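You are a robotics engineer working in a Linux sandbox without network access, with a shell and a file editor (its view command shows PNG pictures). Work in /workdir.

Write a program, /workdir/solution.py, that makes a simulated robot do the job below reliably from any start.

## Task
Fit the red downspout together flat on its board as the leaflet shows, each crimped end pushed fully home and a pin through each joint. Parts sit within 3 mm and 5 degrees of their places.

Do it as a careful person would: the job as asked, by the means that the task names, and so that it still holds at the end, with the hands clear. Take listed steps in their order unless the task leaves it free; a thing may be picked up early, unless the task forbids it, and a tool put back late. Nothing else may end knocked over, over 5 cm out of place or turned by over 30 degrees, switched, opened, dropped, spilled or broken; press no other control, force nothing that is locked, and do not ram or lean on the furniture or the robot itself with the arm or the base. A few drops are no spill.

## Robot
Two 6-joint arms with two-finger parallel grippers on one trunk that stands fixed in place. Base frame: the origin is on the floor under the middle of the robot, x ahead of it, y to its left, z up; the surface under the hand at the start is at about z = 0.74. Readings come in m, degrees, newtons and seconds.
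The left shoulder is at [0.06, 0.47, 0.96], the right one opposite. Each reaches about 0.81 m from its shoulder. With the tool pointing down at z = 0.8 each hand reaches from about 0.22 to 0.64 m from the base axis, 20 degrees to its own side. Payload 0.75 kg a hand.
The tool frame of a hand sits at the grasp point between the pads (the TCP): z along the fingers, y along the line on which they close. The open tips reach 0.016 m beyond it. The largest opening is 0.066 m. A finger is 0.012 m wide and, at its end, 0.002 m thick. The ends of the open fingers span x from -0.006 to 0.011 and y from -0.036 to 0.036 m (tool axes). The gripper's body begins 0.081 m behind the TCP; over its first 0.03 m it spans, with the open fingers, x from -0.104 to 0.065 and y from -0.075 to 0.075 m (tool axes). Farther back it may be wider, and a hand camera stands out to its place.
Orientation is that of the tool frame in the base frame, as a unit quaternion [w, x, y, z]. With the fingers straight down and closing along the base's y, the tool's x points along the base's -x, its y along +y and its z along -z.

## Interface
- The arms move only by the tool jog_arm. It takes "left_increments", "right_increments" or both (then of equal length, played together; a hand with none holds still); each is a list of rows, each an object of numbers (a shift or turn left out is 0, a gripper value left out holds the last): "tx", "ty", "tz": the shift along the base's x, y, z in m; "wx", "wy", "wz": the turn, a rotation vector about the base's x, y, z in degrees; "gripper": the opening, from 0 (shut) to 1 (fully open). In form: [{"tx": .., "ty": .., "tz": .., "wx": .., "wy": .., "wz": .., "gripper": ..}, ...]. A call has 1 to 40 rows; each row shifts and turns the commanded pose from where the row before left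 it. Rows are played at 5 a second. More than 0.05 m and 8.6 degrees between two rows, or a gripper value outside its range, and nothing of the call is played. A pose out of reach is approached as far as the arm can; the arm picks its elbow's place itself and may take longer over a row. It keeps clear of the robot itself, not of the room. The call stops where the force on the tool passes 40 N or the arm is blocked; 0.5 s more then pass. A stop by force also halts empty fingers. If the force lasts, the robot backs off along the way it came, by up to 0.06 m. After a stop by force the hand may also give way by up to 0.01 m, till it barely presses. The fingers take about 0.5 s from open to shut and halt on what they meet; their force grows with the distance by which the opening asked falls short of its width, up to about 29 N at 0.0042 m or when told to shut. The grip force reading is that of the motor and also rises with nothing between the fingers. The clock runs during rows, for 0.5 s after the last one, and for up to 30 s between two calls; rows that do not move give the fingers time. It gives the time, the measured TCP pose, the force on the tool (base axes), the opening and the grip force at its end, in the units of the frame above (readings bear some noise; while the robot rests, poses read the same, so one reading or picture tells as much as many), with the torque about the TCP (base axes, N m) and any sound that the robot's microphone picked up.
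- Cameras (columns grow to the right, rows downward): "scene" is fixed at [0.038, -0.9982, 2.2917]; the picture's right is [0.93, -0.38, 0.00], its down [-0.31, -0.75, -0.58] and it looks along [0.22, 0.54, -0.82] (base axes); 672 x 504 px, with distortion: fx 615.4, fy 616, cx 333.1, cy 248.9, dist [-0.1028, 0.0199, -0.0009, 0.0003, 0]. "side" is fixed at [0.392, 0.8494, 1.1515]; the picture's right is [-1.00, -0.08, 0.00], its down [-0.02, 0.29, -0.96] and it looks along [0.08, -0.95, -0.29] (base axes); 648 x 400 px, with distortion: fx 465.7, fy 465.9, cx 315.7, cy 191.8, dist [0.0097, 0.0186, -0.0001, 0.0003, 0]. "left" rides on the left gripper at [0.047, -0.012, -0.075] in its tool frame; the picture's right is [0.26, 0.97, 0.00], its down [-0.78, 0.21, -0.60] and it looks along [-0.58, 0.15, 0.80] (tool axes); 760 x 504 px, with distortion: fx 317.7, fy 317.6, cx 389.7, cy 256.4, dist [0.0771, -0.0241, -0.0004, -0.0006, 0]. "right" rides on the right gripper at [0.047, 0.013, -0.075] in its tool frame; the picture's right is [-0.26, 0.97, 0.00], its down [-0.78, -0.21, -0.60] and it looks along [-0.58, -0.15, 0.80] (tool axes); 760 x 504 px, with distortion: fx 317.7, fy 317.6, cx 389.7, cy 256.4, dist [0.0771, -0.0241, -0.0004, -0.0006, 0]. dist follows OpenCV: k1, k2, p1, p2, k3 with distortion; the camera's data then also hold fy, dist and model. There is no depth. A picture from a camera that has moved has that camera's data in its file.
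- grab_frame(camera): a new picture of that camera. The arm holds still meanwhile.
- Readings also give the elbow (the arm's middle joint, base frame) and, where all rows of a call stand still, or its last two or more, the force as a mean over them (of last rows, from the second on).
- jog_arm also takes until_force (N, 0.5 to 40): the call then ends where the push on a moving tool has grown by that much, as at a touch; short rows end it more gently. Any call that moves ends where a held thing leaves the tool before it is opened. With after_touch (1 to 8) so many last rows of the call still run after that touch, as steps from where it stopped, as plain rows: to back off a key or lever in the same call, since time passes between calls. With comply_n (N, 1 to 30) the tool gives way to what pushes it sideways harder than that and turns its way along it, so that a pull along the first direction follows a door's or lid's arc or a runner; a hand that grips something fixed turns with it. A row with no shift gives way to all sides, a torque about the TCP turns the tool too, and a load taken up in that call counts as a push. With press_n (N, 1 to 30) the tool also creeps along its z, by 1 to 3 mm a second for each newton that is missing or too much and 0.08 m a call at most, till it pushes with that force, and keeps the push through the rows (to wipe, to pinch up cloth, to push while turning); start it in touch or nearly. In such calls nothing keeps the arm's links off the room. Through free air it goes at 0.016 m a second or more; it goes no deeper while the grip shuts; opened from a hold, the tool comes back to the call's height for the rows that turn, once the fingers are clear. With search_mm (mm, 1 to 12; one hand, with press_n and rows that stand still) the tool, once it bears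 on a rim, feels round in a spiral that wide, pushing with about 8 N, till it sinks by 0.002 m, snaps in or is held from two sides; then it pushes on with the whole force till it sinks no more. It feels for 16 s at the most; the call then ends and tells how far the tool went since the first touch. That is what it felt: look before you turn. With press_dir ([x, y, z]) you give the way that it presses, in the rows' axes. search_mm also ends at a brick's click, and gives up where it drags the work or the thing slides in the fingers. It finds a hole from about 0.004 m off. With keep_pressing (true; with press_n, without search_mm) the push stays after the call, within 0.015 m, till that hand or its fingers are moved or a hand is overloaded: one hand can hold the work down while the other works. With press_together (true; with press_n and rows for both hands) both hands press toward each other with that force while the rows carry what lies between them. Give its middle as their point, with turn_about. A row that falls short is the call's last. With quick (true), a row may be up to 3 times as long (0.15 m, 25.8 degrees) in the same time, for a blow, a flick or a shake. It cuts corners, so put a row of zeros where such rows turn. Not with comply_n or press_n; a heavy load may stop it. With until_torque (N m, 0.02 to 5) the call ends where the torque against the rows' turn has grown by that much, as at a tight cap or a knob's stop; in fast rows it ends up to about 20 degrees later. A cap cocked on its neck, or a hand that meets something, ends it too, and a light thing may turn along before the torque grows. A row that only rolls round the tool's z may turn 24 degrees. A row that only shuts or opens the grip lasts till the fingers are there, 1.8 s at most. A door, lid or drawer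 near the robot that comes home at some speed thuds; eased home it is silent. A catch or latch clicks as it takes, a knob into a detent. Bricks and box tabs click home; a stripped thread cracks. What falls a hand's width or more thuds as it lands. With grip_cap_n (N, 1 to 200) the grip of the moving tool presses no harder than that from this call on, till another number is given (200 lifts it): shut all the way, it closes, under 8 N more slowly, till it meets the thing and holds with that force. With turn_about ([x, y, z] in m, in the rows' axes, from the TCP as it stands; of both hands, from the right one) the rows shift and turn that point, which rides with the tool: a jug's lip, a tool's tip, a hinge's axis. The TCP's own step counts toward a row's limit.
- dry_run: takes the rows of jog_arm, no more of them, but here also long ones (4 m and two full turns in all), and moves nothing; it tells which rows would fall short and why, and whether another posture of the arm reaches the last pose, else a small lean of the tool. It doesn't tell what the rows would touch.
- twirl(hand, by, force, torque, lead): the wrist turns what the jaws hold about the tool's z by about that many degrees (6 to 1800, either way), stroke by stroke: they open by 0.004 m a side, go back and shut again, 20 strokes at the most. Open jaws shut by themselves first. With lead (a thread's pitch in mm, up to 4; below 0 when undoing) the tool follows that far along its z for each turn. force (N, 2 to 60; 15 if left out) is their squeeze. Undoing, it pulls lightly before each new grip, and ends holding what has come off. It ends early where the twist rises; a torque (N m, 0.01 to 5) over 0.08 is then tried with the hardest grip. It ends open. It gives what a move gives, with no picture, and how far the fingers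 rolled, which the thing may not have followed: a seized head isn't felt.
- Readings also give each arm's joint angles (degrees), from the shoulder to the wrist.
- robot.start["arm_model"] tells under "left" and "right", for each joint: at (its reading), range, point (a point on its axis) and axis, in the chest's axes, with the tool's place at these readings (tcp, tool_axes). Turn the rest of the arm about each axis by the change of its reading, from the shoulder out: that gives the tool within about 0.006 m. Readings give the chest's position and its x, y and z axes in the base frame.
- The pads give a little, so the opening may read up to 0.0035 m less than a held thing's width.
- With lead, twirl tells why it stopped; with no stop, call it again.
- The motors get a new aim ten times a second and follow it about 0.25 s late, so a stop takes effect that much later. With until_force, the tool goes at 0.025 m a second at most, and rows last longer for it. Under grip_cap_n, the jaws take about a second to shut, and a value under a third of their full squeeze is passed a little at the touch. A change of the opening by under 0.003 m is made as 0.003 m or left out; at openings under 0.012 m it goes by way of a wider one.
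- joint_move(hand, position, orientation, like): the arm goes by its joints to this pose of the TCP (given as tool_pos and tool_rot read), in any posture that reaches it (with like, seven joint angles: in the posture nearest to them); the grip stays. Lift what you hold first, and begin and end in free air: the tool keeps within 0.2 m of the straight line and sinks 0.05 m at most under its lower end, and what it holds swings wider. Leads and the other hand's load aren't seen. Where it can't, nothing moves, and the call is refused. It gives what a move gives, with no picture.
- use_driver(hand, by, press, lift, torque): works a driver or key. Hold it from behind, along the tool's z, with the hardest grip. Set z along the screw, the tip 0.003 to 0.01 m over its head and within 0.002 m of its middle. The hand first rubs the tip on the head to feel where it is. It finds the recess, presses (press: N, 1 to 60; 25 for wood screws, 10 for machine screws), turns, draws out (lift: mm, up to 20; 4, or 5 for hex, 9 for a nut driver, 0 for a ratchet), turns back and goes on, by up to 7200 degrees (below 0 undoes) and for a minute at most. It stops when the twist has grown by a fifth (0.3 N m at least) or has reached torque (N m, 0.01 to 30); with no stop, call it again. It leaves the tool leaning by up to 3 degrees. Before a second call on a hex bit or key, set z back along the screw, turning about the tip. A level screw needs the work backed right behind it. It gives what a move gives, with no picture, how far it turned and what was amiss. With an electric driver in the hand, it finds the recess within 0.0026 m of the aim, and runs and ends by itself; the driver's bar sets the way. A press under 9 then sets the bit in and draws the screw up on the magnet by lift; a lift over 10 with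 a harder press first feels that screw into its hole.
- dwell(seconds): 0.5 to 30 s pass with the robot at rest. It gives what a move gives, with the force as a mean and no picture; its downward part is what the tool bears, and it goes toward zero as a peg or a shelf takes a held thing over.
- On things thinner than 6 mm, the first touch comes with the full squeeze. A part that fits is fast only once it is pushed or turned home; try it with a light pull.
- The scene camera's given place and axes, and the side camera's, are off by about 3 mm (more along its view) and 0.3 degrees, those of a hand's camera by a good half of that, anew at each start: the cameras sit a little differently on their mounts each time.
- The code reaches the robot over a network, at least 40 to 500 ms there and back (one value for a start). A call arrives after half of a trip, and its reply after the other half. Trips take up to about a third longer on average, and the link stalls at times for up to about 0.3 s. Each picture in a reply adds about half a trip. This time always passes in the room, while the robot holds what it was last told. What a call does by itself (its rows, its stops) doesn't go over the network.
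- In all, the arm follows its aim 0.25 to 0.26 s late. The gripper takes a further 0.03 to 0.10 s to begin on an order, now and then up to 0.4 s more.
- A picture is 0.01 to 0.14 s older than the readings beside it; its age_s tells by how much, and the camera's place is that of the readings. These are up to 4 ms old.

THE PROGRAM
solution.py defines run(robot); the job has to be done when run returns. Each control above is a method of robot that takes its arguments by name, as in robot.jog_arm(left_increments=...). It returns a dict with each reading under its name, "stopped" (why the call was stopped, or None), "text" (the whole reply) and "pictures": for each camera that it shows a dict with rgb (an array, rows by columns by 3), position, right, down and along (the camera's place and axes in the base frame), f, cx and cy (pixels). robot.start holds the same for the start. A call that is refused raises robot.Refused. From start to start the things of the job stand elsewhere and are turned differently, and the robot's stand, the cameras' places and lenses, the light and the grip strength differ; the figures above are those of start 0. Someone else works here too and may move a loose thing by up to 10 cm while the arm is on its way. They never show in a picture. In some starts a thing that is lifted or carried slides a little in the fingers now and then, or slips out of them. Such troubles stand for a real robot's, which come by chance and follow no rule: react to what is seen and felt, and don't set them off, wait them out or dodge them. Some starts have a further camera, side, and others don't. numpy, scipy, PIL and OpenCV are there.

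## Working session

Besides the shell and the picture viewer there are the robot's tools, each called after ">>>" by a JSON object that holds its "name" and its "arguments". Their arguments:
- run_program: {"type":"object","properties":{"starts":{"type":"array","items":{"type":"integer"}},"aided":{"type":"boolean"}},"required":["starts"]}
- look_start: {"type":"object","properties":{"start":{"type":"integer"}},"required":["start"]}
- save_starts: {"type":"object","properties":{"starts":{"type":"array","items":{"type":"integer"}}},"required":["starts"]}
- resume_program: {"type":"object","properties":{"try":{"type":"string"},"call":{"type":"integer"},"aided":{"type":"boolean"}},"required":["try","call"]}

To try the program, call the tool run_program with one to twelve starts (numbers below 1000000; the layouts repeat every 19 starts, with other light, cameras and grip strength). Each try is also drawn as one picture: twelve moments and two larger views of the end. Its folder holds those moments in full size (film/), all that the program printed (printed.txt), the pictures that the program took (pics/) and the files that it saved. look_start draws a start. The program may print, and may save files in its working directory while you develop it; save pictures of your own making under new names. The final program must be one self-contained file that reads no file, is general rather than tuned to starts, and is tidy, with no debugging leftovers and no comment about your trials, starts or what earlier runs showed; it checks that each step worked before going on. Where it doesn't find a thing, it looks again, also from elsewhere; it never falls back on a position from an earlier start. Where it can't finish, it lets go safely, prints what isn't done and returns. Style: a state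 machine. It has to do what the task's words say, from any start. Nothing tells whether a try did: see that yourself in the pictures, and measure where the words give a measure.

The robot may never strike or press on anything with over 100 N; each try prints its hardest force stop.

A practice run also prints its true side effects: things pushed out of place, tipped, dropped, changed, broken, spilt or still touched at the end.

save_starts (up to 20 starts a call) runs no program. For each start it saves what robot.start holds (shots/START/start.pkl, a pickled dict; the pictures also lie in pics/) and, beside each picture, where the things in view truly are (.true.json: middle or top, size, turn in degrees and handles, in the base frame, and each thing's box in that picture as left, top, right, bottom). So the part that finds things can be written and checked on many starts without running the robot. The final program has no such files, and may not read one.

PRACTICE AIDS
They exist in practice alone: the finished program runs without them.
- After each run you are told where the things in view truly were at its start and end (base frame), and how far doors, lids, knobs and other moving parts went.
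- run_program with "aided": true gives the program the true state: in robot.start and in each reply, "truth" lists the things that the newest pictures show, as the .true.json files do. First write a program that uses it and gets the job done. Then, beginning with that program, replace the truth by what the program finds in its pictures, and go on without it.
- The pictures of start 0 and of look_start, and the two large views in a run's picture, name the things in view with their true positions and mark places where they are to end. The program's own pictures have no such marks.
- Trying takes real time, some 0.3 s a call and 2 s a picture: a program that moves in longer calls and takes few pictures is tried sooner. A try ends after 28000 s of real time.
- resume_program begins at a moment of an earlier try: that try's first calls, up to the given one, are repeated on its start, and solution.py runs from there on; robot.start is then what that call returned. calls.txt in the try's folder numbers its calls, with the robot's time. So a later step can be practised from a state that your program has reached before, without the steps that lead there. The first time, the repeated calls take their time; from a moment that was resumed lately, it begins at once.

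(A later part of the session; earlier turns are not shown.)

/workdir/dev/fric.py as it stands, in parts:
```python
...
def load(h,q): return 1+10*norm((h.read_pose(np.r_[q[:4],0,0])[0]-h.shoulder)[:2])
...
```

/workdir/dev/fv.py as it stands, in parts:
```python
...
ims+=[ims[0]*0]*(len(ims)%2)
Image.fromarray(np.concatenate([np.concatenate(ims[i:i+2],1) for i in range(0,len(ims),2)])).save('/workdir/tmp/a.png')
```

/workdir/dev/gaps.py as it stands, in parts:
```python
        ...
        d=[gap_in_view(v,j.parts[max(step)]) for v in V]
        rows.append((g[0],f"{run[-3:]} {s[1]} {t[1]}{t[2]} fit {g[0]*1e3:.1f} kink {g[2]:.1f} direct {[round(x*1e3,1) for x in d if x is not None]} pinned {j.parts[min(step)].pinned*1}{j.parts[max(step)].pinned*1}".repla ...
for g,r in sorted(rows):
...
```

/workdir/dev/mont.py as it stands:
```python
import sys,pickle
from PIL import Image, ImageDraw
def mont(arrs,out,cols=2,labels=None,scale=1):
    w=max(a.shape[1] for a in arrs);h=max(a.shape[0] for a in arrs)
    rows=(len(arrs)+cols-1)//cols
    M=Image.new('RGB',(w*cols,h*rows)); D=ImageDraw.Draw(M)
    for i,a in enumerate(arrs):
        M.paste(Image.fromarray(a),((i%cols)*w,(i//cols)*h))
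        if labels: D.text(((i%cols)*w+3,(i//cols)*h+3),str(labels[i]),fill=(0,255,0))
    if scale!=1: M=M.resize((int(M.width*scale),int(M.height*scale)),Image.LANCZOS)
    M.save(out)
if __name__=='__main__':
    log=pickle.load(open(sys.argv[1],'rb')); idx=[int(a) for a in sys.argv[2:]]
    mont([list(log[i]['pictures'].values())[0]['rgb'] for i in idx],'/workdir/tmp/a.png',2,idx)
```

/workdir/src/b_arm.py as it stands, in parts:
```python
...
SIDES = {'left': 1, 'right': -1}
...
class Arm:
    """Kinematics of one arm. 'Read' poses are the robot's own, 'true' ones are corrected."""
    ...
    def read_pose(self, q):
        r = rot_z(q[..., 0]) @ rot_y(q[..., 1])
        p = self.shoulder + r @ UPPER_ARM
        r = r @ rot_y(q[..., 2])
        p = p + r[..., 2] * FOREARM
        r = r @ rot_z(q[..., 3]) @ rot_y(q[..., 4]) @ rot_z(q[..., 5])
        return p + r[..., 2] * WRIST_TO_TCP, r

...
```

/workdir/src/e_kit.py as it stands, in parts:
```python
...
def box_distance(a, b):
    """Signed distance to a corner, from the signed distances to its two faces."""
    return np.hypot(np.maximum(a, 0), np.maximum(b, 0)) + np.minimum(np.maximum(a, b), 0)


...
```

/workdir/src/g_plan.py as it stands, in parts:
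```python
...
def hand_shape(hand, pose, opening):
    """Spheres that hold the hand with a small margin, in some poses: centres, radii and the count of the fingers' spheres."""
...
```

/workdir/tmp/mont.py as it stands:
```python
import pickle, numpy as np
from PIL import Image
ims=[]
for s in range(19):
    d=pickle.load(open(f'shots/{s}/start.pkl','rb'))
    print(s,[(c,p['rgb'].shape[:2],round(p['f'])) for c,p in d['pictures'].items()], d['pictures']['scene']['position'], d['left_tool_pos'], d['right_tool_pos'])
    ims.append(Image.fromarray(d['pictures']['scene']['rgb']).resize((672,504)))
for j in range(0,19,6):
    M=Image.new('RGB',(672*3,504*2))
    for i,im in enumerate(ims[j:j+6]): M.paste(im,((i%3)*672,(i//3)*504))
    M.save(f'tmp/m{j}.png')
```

```bash
cd /workdir; cat > tmp/pr2.py <<'EOF'
exec(open('/workdir/dev/lib.py').read())
import re
from scipy.optimize import minimize
out=pickle.load(open('runs/037_start126/probe.pkl','rb'))
A={s:Arm(s) for s in SIDES}
P=[];Y=[];Q=[]
for s,path,t in out:
    a=A[s]; bad=np.zeros(len(path),bool)
    if 'body' in t:
        i=int(re.findall(r'\d+',t.split('(')[0])[0])-1; bad[i:]=True; path=path[:i+2]; bad=bad[:i+2]
    pts,rad,nf=hand_shape(a,a.read_pose(path),0.03); P.append(pts[:,nf:]); Y.append(bad); Q.append(np.c_[path,np.full(len(path),a.sign)])
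P=np.concatenate(P); Y=np.concatenate(Y); Q=np.concatenate(Q); rad=rad[nf:]
best=[]
for X0 in np.arange(.12,.26,.005):
  for Z0 in np.arange(.82,.94,.005):
    d=(box_distance(P[...,0]-X0,P[...,2]-Z0)-rad).min(1); m=d[Y].max(); best.append(((d[~Y]<m).sum(),X0,Z0,m,np.percentile(d[~Y],0)))
for b in sorted(best)[:10]: print(np.round(b,4))
_,X0,Z0,m,_=sorted(best)[0]; D=(box_distance(P[...,0]-X0,P[...,2]-Z0)-rad); d=D.min(1)
for i in np.argsort(-d*Y-(~Y)*9)[:12]: print('bad',d[i].round(4),D[i].argmin(),Q[i].round(),P[i,7].round(3))
for i in np.argsort(d+Y*9)[:22]: print('ok',d[i].round(4),D[i].argmin(),Q[i].round(),P[i,7].round(3))
print(len(Y),Y.sum())
EOF
python tmp/pr2.py
```

```text
[226.       0.19     0.865   -0.0209  -0.0494]
[230.       0.195    0.87    -0.0259  -0.0544]
[235.       0.2      0.875   -0.0309  -0.0594]
[236.       0.205    0.88    -0.0359  -0.0644]
[237.       0.21     0.885   -0.0409  -0.0694]
[237.       0.215    0.89    -0.0459  -0.0744]
[237.       0.22     0.895   -0.0509  -0.0794]
[237.       0.225    0.9     -0.0559  -0.0844]
[237.       0.23     0.905   -0.0609  -0.0894]
[237.       0.235    0.91    -0.0659  -0.0944]
bad 0.1041 0 [  3. -23. 144.  14.  54. 110.  -1.] [ 0.253 -0.46   1.105]
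bad 0.2415 0 [-10. -27. 119.   3.  85.   9.  -1.] [ 0.275 -0.51   1.241]
bad 0.2291 0 [ -9. -27. 121.   4.  83.  21.  -1.] [ 0.274 -0.504  1.231]
bad 0.2171 0 [ -7. -27. 123.   5.  81.  33.  -1.] [ 0.273 -0.498  1.222]
bad 0.2056 0 [ -6. -27. 125.   6.  79.  44.  -1.] [ 0.271 -0.492  1.212]
bad 0.1949 0 [ -5. -27. 127.   7.  77.  56.  -1.] [ 0.269 -0.487  1.202]
bad 0.185 0 [ -3. -28. 129.   8.  74.  67.  -1.] [ 0.267 -0.481  1.193]
bad 0.176 0 [ -2. -28. 131.   9.  72.  79.  -1.] [ 0.264 -0.476  1.183]
bad 0.1677 0 [ -0. -28. 133.  10.  70.  90.  -1.] [ 0.26  -0.47   1.174]
bad 0.1603 0 [  1. -28. 135.  11.  68. 102.  -1.] [ 0.257 -0.465  1.164]
bad 0.1535 0 [  3. -29. 137.  12.  66. 113.  -1.] [ 0.253 -0.46   1.155]
bad 0.1436 0 [  3. -28. 139.  13.  63. 113.  -1.] [ 0.253 -0.46   1.145]
ok -0.0494 10 [-69.  34. 105.  22.  35. 108.   1.] [0.207 0.082 0.953]
ok -0.0494 5 [-68.  29. 155. 127.  60. 126.   1.] [0.126 0.307 0.896]
ok -0.0483 10 [ 62.  20. 134. -31.  28. -68.  -1.] [ 0.197 -0.215  0.954]
ok -0.0481 10 [  70.   29.  112.  -30.   27. -112.   -1.] [ 0.189 -0.107  0.959]
ok -0.0475 11 [ 63.  26. 121. -24.  40. -55.  -1.] [ 0.22  -0.162  0.952]
ok -0.0471 11 [-69.  41.  89.  14.  60.  84.   1.] [0.227 0.028 0.953]
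ok -0.0463 11 [ 68.  31. 115. -80.  15.   3.  -1.] [ 0.198 -0.125  0.936]
ok -0.0455 10 [ 81.  23. 121. -60.  61. -49.  -1.] [ 0.113 -0.127  0.97 ]
ok -0.0455 10 [ 80.  58.  52. -43.  96. -58.  -1.] [0.161 0.089 0.97 ]
ok -0.0451 8 [ -86.   46.   78.   63.   56. -110.    1.] [ 0.098 -0.033  0.955]
ok -0.0451 10 [-79.  37.  95.  72.  60.  57.   1.] [0.146 0.027 0.967]
ok -0.0433 10 [-75.  44.  80.  25.  72.  33.   1.] [ 0.19  -0.014  0.968]
ok -0.043 10 [-70.  34. 102.  21.  51.  60.   1.] [0.204 0.068 0.961]
ok -0.0429 10 [  70.   38.  102.  -34.   66. -127.   -1.] [ 0.207 -0.073  0.929]
ok -0.0429 10 [-43.   3. 158. 108.  25.  32.   1.] [0.188 0.351 0.972]
ok -0.0427 10 [-55.   2. 160.  90.  46.  24.   1.] [0.154 0.338 0.973]
ok -0.0426 10 [-79.  24. 118.  93.  37.  50.   1.] [0.129 0.117 0.972]
ok -0.0425 10 [  72.   46.   78.  -21.   54. -119.   -1.] [0.212 0.011 0.961]
ok -0.0421 6 [  73.   38.  118. -105.   44.  151.   -1.] [ 0.162 -0.131  0.886]
ok -0.0418 10 [ 77.  27. 112. -61.  29. -82.  -1.] [ 0.145 -0.094  0.973]
ok -0.0417 10 [ 69.  14. 137. -80.  34. -48.  -1.] [ 0.159 -0.214  0.974]
ok -0.0417 11 [ 69.  43.  85. -20.  50. -89.  -1.] [ 0.236 -0.02   0.953]
15187 120
```

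```bash
cd /workdir; cat > tmp/pr3.py <<'EOF'
exec(open('/workdir/dev/lib.py').read())
import re
from scipy.optimize import minimize
out=pickle.load(open('runs/037_start126/probe.pkl','rb'))
A={s:Arm(s) for s in SIDES}
Pp=[];R=[];Y=[];Q=[]
for s,path,t in out:
    a=A[s]; bad=np.zeros(len(path),bool)
    if 'body' in t:
        i=int(re.findall(r'\d+',t.split('(row')[1])[0])-1
        if path[i,1]<0: print(t); continue
        bad[i:]=True; path=path[:i+1]; bad=bad[:i+1]
    p,r=a.read_pose(path); Pp.append(p); R.append(r); Y.append(bad); Q.append(np.c_[path,np.full(len(path),a.sign)])
Pp,R,Y,Q=map(np.concatenate,(Pp,R,Y,Q)); k=Pp[:,2]<.95; Pp,R,Y,Q=Pp[k],R[k],Y[k],Q[k]
def dist(x):
    X0,Z0=x[:2]; S=x[2:].reshape(-1,3); C=np.c_[S[:,0],0*S[:,0],S[:,1]]
    pts=Pp[:,None]+np.einsum('nij,kj->nki',R,C)
    return box_distance(pts[...,0]-X0,pts[...,2]-Z0)-S[:,2]
def loss(x,sc):
    d=dist(x).min(1); return 5*np.logaddexp(0,d[Y]/sc).sum()+np.logaddexp(0,-d[~Y]/sc).sum()+((x-x0)**2).sum()/.02**2*.3
x0=np.array([.17,.84, -.08,-.113,.033, 0,-.2,.04, .055,-.085,.02, 0,-.13,.04]); x=x0
for sc in(.01,.005,.002,.001): x=minimize(loss,x,args=(sc,),method='Powell').x
print(x[:2],x[2:].reshape(-1,3)); D=dist(x); d=D.min(1)
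print('bad',np.sort(d[Y]).round(3)); print('ok',np.sort(d[~Y])[:40].round(3)); print(np.bincount(D[Y].argmin(1)))
EOF
python tmp/pr3.py
```

```text
left hand would fall short: row 23, 24, 25, 26, 27, 28, 29, 30, 31 (row 23: the arm would meet the robot's body; short by 0.006 m and 0.0 degrees; no clear posture reaches the last pose from here; it does with the tool turned by [-11.0, 4.0, -9.0] degrees about the base axes)
[0.2868 0.9277] [[-0.085  -0.1093 -0.0801]
 [ 0.0569 -0.2021 -0.0798]
 [ 0.0014 -0.074  -0.0541]
 [-0.0205 -0.1291 -0.0549]]
bad [-0.017 -0.015 -0.015 -0.014 -0.013 -0.013 -0.012 -0.012 -0.012 -0.011 -0.011 -0.011 -0.011 -0.011 -0.01  -0.01  -0.01  -0.009 -0.009 -0.009 -0.008 -0.008 -0.008 -0.008 -0.008 -0.007 -0.007 -0.007
 -0.007 -0.007 -0.006 -0.006 -0.006 -0.006 -0.006 -0.006 -0.006 -0.006 -0.006 -0.005 -0.005 -0.005 -0.005 -0.004 -0.003 -0.003 -0.002 -0.002 -0.001 -0.001 -0.001  0.001  0.001  0.001  0.001  0.002
  0.003  0.004  0.005  0.005  0.008  0.011  0.012]
ok [-0.015 -0.012 -0.012 -0.01  -0.009 -0.007 -0.007 -0.006 -0.006 -0.005 -0.005 -0.005 -0.005 -0.005 -0.005 -0.005 -0.005 -0.005 -0.005 -0.005 -0.005 -0.005 -0.005 -0.005 -0.004 -0.004 -0.004 -0.004
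 -0.004 -0.004 -0.004 -0.003 -0.003 -0.003 -0.003 -0.002 -0.002 -0.002 -0.002 -0.002]
[34  2 21  6]
```

```bash
cd /workdir; cat > tmp/pr4.py <<'EOF'
exec(open('/workdir/dev/lib.py').read())
import re
from scipy.optimize import minimize
out=pickle.load(open('runs/037_start126/probe.pkl','rb'))
A={s:Arm(s) for s in SIDES}
P=[];Y=[];Q=[]
for s,path,t in out:
    a=A[s]; bad=np.zeros(len(path),bool); p,r=a.read_pose(path)
    if 'body' in t:
        i=int(re.findall(r'\d+',t.split('(row')[1])[0])-1; sh=float(re.findall(r'short by ([\d.]+)',t)[0])
        bad[i:]=True; path=path[:i+1]; bad=bad[:i+1]; p,r=p[:i+1],r[:i+1]
    pts,rad,nf=hand_shape(a,(p,r),0.03); P.append(pts[:,nf:]); Y.append(bad); Q.append(np.c_[path,np.full(len(path),a.sign)])
P=np.concatenate(P); Y=np.concatenate(Y); Q=np.concatenate(Q); rad=rad[nf:]
k=P[...,0].min(1)<.28; P,Y,Q=P[k],Y[k],Q[k]
G=np.array([0,1,1,1,0,2,3,4,5,6,7,7])
def dist(x): return box_distance(P[...,0]-x[0],P[...,2]-x[1])-rad-x[2:][G]
def loss(x,sc):
    d=dist(x).min(1); return 5*np.logaddexp(0,d[Y]/sc).sum()+np.logaddexp(0,-d[~Y]/sc).sum()+((x-x0)[2:]**2).sum()/.01**2
for X0,Z0 in((.17,.84),(.19,.865),(.2,.8),(.15,.87),(.22,.82)):
    x0=np.r_[X0,Z0,np.zeros(8)]; x=x0
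    for sc in(.005,.002,.001): x=minimize(loss,x,args=(sc,),method='Powell').x
    D=dist(x); d=D.min(1); print(x,loss(x,.001),(d[~Y]<d[Y].max()).sum(),np.bincount(D[Y].argmin(1)))
print('bad',np.sort(d[Y]).round(3)); print('ok',np.sort(d[~Y])[:40].round(3))
import matplotlib; matplotlib.use('Agg'); import matplotlib.pyplot as plt
f,ax=plt.subplots(1,2,figsize=(14,7)); j=D.argmin(1); pt=P[np.arange(len(P)),j]
ax[0].scatter(pt[~Y,0],pt[~Y,2],s=3,c='g'); ax[0].scatter(pt[Y,0],pt[Y,2],s=25,c=j[Y],cmap='tab20'); ax[0].set_ylim(.8,.95); ax[0].set_xlim(.08,.3)
ax[1].scatter(pt[~Y,1]*Q[~Y,6],d[~Y],s=3,c='g'); ax[1].scatter(pt[Y,1]*Q[Y,6],d[Y],s=25,c='r'); ax[1].set_ylim(-.03,.03); plt.savefig('tmp/a.png')
EOF
python tmp/pr4.py
```

```text
[ 0.1822  0.8363 -0.0109  0.0057 -0.0122 -0.0137 -0.0134 -0.0174 -0.     -0.0144] 402.86613638652057 342 [ 5  3  0  2  6  1  1  0  7  0 33  6]
[ 0.1822  0.8363 -0.0108  0.0058 -0.017  -0.0136 -0.0133 -0.0174 -0.     -0.0143] 404.136758750886 342 [ 5  3  0  2  6  1  1  0  7  0 33  6]
[ 0.1823  0.8363 -0.0109  0.0057 -0.0122 -0.0137 -0.0134 -0.0174 -0.     -0.0144] 402.86615461975725 342 [ 5  3  0  2  6  1  1  0  7  0 33  6]
[ 0.1823  0.8364 -0.011   0.0056 -0.018  -0.0137 -0.0134 -0.0175  0.     -0.0144] 404.4369615745997 342 [ 5  3  0  2  6  1  1  0  7  0 33  6]
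[ 0.1821  0.8362 -0.0107  0.0058 -0.012  -0.0136 -0.0132 -0.0173  0.     -0.0143] 402.89002974843163 342 [ 5  3  0  2  6  1  1  0  7  0 33  6]
bad [-0.018 -0.015 -0.014 -0.013 -0.013 -0.012 -0.012 -0.012 -0.01  -0.01  -0.01  -0.01  -0.01  -0.01  -0.009 -0.009 -0.009 -0.009 -0.009 -0.009 -0.009 -0.008 -0.008 -0.008 -0.008 -0.008 -0.008 -0.008
 -0.008 -0.007 -0.007 -0.007 -0.007 -0.007 -0.007 -0.007 -0.007 -0.006 -0.006 -0.005 -0.005 -0.005 -0.005 -0.004 -0.004 -0.003 -0.003 -0.003 -0.003 -0.002 -0.002 -0.002 -0.002 -0.002 -0.001 -0.001
 -0.001 -0.     0.     0.001  0.007  0.008  0.008  0.019]
ok [-0.013 -0.013 -0.012 -0.009 -0.008 -0.007 -0.007 -0.007 -0.006 -0.006 -0.005 -0.005 -0.004 -0.004 -0.003 -0.003 -0.003 -0.003 -0.002 -0.002 -0.002 -0.002 -0.002 -0.002 -0.002 -0.001 -0.001 -0.001
 -0.001 -0.001 -0.001 -0.    -0.    -0.    -0.     0.     0.     0.     0.     0.   ]Traceback (most recent call last):
  File "/workdir/tmp/pr4.py", line 24, in <module>
    import matplotlib; matplotlib.use('Agg'); import matplotlib.pyplot as plt
    ^^^^^^^^^^^^^^^^^
ModuleNotFoundError: No module named 'matplotlib'
```

```bash
cd /workdir; sed -i '/^import matplotlib/,$d' tmp/pr4.py; sed -i 's/for X0,Z0 in(.*/for X0,Z0 in((.17,.84),):/' tmp/pr4.py; cat >> tmp/pr4.py <<'EOF'
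for i in np.flatnonzero(Y)[np.argsort(-d[Y])][:12]: print('bad',d[i].round(4),D[i].argmin(),Q[i].round(),P[i,D[i].argmin()].round(3),P[i,7].round(3))
for i in np.flatnonzero(~Y)[np.argsort(d[~Y])][:12]: print('ok',d[i].round(4),D[i].argmin(),Q[i].round(),P[i,D[i].argmin()].round(3),P[i,7].round(3))
for j in range(12):
    k=Y&(D.argmin(1)==j)
    if k.any(): print(j,(P[k,j][:,[0,2]]*1e3).round().astype(int).tolist())
EOF
python tmp/pr4.py
```

```text
[ 0.1822  0.8363 -0.0109  0.0057 -0.0122 -0.0137 -0.0134 -0.0174 -0.     -0.0144] 402.86613638652057 342 [ 5  3  0  2  6  1  1  0  7  0 33  6]
bad [-0.018 -0.015 -0.014 -0.013 -0.013 -0.012 -0.012 -0.012 -0.01  -0.01  -0.01  -0.01  -0.01  -0.01  -0.009 -0.009 -0.009 -0.009 -0.009 -0.009 -0.009 -0.008 -0.008 -0.008 -0.008 -0.008 -0.008 -0.008
 -0.008 -0.007 -0.007 -0.007 -0.007 -0.007 -0.007 -0.007 -0.007 -0.006 -0.006 -0.005 -0.005 -0.005 -0.005 -0.005 -0.004 -0.003 -0.003 -0.003 -0.003 -0.002 -0.002 -0.002 -0.002 -0.002 -0.001 -0.001
 -0.001 -0.     0.     0.001  0.007  0.008  0.008  0.019]
ok [-0.013 -0.013 -0.012 -0.009 -0.008 -0.007 -0.007 -0.007 -0.006 -0.006 -0.005 -0.005 -0.004 -0.004 -0.003 -0.003 -0.003 -0.003 -0.002 -0.002 -0.002 -0.002 -0.002 -0.002 -0.002 -0.001 -0.001 -0.001
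 -0.001 -0.001 -0.001 -0.    -0.    -0.    -0.     0.     0.     0.     0.     0.   ]
bad 0.0189 4 [ 33.  -1. 159. -66.  50.  28.   1.] [0.194 0.507 0.875] [0.198 0.559 0.983]
bad 0.0082 10 [-44.   6. 153.  51.  64.  21.  -1.] [ 0.201 -0.587  0.856] [ 0.203 -0.609  0.972]
bad 0.008 1 [-65.  26. 113.  -6.  20.  11.   1.] [0.207 0.078 0.876] [0.219 0.124 0.977]
bad 0.0073 1 [-65.  19. 126.  24.  45.  50.   1.] [0.203 0.216 0.877] [0.198 0.174 0.98 ]
bad 0.0011 11 [-65.  25. 122. 111.  20.  47.   1.] [0.202 0.152 0.837] [0.205 0.16  0.955]
bad 0.0004 4 [-79.  30. 110.  95.  35. 112.   1.] [0.168 0.025 0.859] [0.133 0.081 0.959]
bad -0.0003 11 [ 58.  18. 137. -55.  55. -30.  -1.] [ 0.201 -0.241  0.836] [ 0.205 -0.234  0.954]
bad -0.0007 8 [ -69.   18.  133.   69.   21. -108.    1.] [0.167 0.179 0.838] [0.166 0.194 0.965]
bad -0.0007 10 [-32.   8. 158.  94.  40.  20.  -1.] [ 0.2   -0.555  0.839] [ 0.205 -0.561  0.957]
bad -0.0009 8 [-76.  46.  79.  35.  47. -84.   1.] [ 0.184 -0.033  0.829] [ 0.181 -0.019  0.956]
bad -0.0016 11 [ 54.  16. 140. -35.  50. -25.  -1.] [ 0.198 -0.241  0.842] [ 0.212 -0.258  0.958]
bad -0.0022 4 [ -71.   48.   89.   37.   91. -151.    1.] [0.202 0.134 0.839] [0.208 0.029 0.896]
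ok -0.0127 3 [-68.  29. 155. 127.  60. 126.   1.] [0.208 0.305 0.822] [0.126 0.307 0.896]
ok -0.0127 3 [-68.  25. 156. 126.  59. 128.   1.] [0.208 0.305 0.832] [0.126 0.307 0.906]
ok -0.0122 3 [-68.  22. 156. 124.  57. 131.   1.] [0.208 0.305 0.842] [0.126 0.307 0.916]
ok -0.0086 3 [-68.  19. 157. 123.  56. 134.   1.] [0.208 0.305 0.852] [0.126 0.307 0.926]
ok -0.0081 11 [ 63.  26. 121. -24.  40. -55.  -1.] [ 0.175 -0.132  0.847] [ 0.22  -0.162  0.952]
ok -0.0074 11 [ 69.  43.  85. -20.  50. -89.  -1.] [ 0.181 -0.018  0.848] [ 0.236 -0.02   0.953]
ok -0.007 1 [ -81.   32.  120.   84.   56. -147.    1.] [0.204 0.094 0.859] [0.114 0.125 0.916]
ok -0.0067 0 [  82.   48.   76.  -66.   62. -142.   -1.] [0.19  0.055 0.85 ] [0.13  0.036 0.952]
ok -0.0064 10 [-69.  34. 105.  22.  35. 108.   1.] [0.156 0.103 0.849] [0.207 0.082 0.953]
ok -0.0061 3 [ 62.  20. 134. -31.  28. -68.  -1.] [ 0.212 -0.249  0.849] [ 0.197 -0.215  0.954]
ok -0.0051 10 [  70.   29.  112.  -30.   27. -112.   -1.] [ 0.145 -0.122  0.85 ] [ 0.189 -0.107  0.959]
ok -0.0047 4 [ 34.  11. 151.  23.  12. -58.  -1.] [ 0.191 -0.322  0.851] [ 0.234 -0.355  0.958]
0 [[196, 843], [191, 848], [192, 848], [190, 840], [189, 852]]
1 [[204, 849], [207, 876], [203, 877]]
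3 [[177, 871], [203, 864]]
4 [[170, 856], [194, 875], [192, 846], [195, 839], [202, 839], [168, 859]]
5 [[183, 849]]
6 [[189, 856]]
8 [[184, 829], [159, 836], [149, 830], [162, 837], [158, 834], [178, 832], [167, 838]]
10 [[188, 845], [191, 845], [162, 845], [151, 845], [180, 847], [151, 846], [174, 848], [178, 846], [155, 848], [129, 849], [177, 843], [200, 839], [177, 843], [128, 848], [172, 845], [161, 848], [145, 840], [189, 848], [163, 850], [140, 848], [173, 845], [201, 856], [157, 845], [126, 842], [160, 847], [197, 840], [151, 847], [179, 845], [165, 846], [191, 850], [128, 846], [166, 847], [166, 852]]
11 [[170, 842], [202, 837], [198, 828], [201, 836], [193, 839], [198, 842]]
```

```bash
cd /workdir; cat > tmp/pr5.py <<'EOF'
exec(open('/workdir/dev/lib.py').read())
import re
out=pickle.load(open('runs/037_start126/probe.pkl','rb'))
A={s:Arm(s) for s in SIDES}
P=[];Y=[];Q=[]
for s,path,t in out:
    a=A[s]; bad=np.zeros(len(path),bool); p,r=a.read_pose(path)
    if 'body' in t:
        i=int(re.findall(r'\d+',t.split('(row')[1])[0])-1
        bad[i:]=True; path=path[:i+1]; bad=bad[:i+1]; p,r=p[:i+1],r[:i+1]
    pts,rad,nf=hand_shape(a,(p,r),0.066); P.append(pts); Y.append(bad); Q.append(np.c_[path,np.full(len(path),a.sign)])
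P=np.concatenate(P); Y=np.concatenate(Y); Q=np.concatenate(Q)
k=P[...,0].min(1)<.28; P,Y,Q=P[k],Y[k],Q[k]
for X0 in np.arange(.16,.205,.005):
  print(round(X0,3),[ (lambda d:(round(Z0,3),int((d[~Y]<0).sum()),int((d[Y]>0).sum()),int(d[Y].max()*1e3)))((box_distance(P[...,0]-X0,P[...,2]-Z0)-rad).min(1)) for Z0 in np.arange(.81,.846,.005)])
D=box_distance(P[...,0]-.18,P[...,2]-.825)-rad; d=D.min(1)
for i in np.flatnonzero(Y)[np.argsort(-d[Y])][:12]: print('bad',d[i].round(4),D[i].argmin()-nf,Q[i].round(),P[i,D[i].argmin()].round(3))
EOF
python tmp/pr5.py | sed 's/np.float64//g'
```

```text
0.16 [((0.81), 0, 61, 40), ((0.815), 0, 41, 36), ((0.82), 7, 31, 32), ((0.825), 28, 27, 28), ((0.83), 46, 22, 24), ((0.835), 73, 20, 20), ((0.84), 97, 14, 16), ((0.845), 131, 12, 12)]
0.165 [((0.81), 2, 57, 38), ((0.815), 2, 38, 34), ((0.82), 14, 26, 29), ((0.825), 33, 21, 25), ((0.83), 58, 12, 21), ((0.835), 86, 10, 17), ((0.84), 122, 8, 13), ((0.845), 158, 8, 9)]
0.17 [((0.81), 4, 56, 36), ((0.815), 6, 30, 32), ((0.82), 17, 20, 27), ((0.825), 45, 9, 23), ((0.83), 69, 5, 18), ((0.835), 113, 2, 14), ((0.84), 150, 2, 10), ((0.845), 199, 1, 6)]
0.175 [((0.81), 15, 53, 35), ((0.815), 20, 26, 30), ((0.82), 35, 8, 25), ((0.825), 68, 5, 21), ((0.83), 105, 4, 16), ((0.835), 151, 2, 11), ((0.84), 195, 1, 7), ((0.845), 248, 1, 3)]
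0.18 [((0.81), 36, 48, 34), ((0.815), 46, 16, 29), ((0.82), 69, 5, 24), ((0.825), 116, 3, 19), ((0.83), 158, 2, 14), ((0.835), 210, 1, 9), ((0.84), 259, 1, 5), ((0.845), 319, 1, 0)]
0.185 [((0.81), 65, 39, 32), ((0.815), 75, 14, 28), ((0.82), 115, 4, 23), ((0.825), 159, 3, 18), ((0.83), 212, 1, 13), ((0.835), 260, 1, 8), ((0.84), 326, 1, 3), ((0.845), 377, 0, -1)]
0.19 [((0.81), 89, 35, 29), ((0.815), 109, 12, 25), ((0.82), 154, 3, 22), ((0.825), 199, 1, 17), ((0.83), 258, 1, 12), ((0.835), 312, 1, 7), ((0.84), 383, 1, 2), ((0.845), 438, 0, -2)]
0.195 [((0.81), 124, 31, 27), ((0.815), 152, 11, 22), ((0.82), 202, 3, 18), ((0.825), 257, 1, 15), ((0.83), 318, 1, 12), ((0.835), 384, 1, 7), ((0.84), 453, 1, 2), ((0.845), 520, 0, -2)]
0.2 [((0.81), 178, 30, 23), ((0.815), 220, 10, 20), ((0.82), 270, 3, 16), ((0.825), 335, 1, 11), ((0.83), 396, 1, 8), ((0.835), 471, 1, 5), ((0.84), 539, 1, 2), ((0.845), 616, 0, -2)]
bad 0.0195 4 [ 33.  -1. 159. -66.  50.  28.   1.] [0.194 0.507 0.875]
bad 0.0041 10 [-44.   6. 153.  51.  64.  21.  -1.] [ 0.201 -0.587  0.856]
bad 0.0008 4 [-79.  30. 110.  95.  35. 112.   1.] [0.168 0.025 0.859]
bad -0.002 4 [-79.  26. 119.  81.  44. 106.   1.] [0.17  0.079 0.856]
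bad -0.0033 -14 [-65.  26. 113.  -6.  20.  11.   1.] [0.18  0.072 0.822]
bad -0.0037 -22 [-65.  19. 126.  24.  45.  50.   1.] [0.18  0.232 0.825]
bad -0.0042 0 [  73.   23.  121.  -43.   50. -116.   -1.] [ 0.189 -0.126  0.852]
bad -0.0056 10 [-43.   4. 162.  85.  59.  16.   1.] [0.191 0.395 0.85 ]
bad -0.0057 10 [-81.  47.  73.  69.  35.  87.   1.] [ 0.166 -0.051  0.852]
bad -0.0068 0 [-59.  26. 130.  37.  59.  21.   1.] [0.192 0.294 0.848]
bad -0.0068 8 [ -69.   18.  133.   69.   21. -108.    1.] [0.167 0.179 0.838]
bad -0.007 4 [ -71.   48.   89.   37.   91. -151.    1.] [0.202 0.134 0.839]
```

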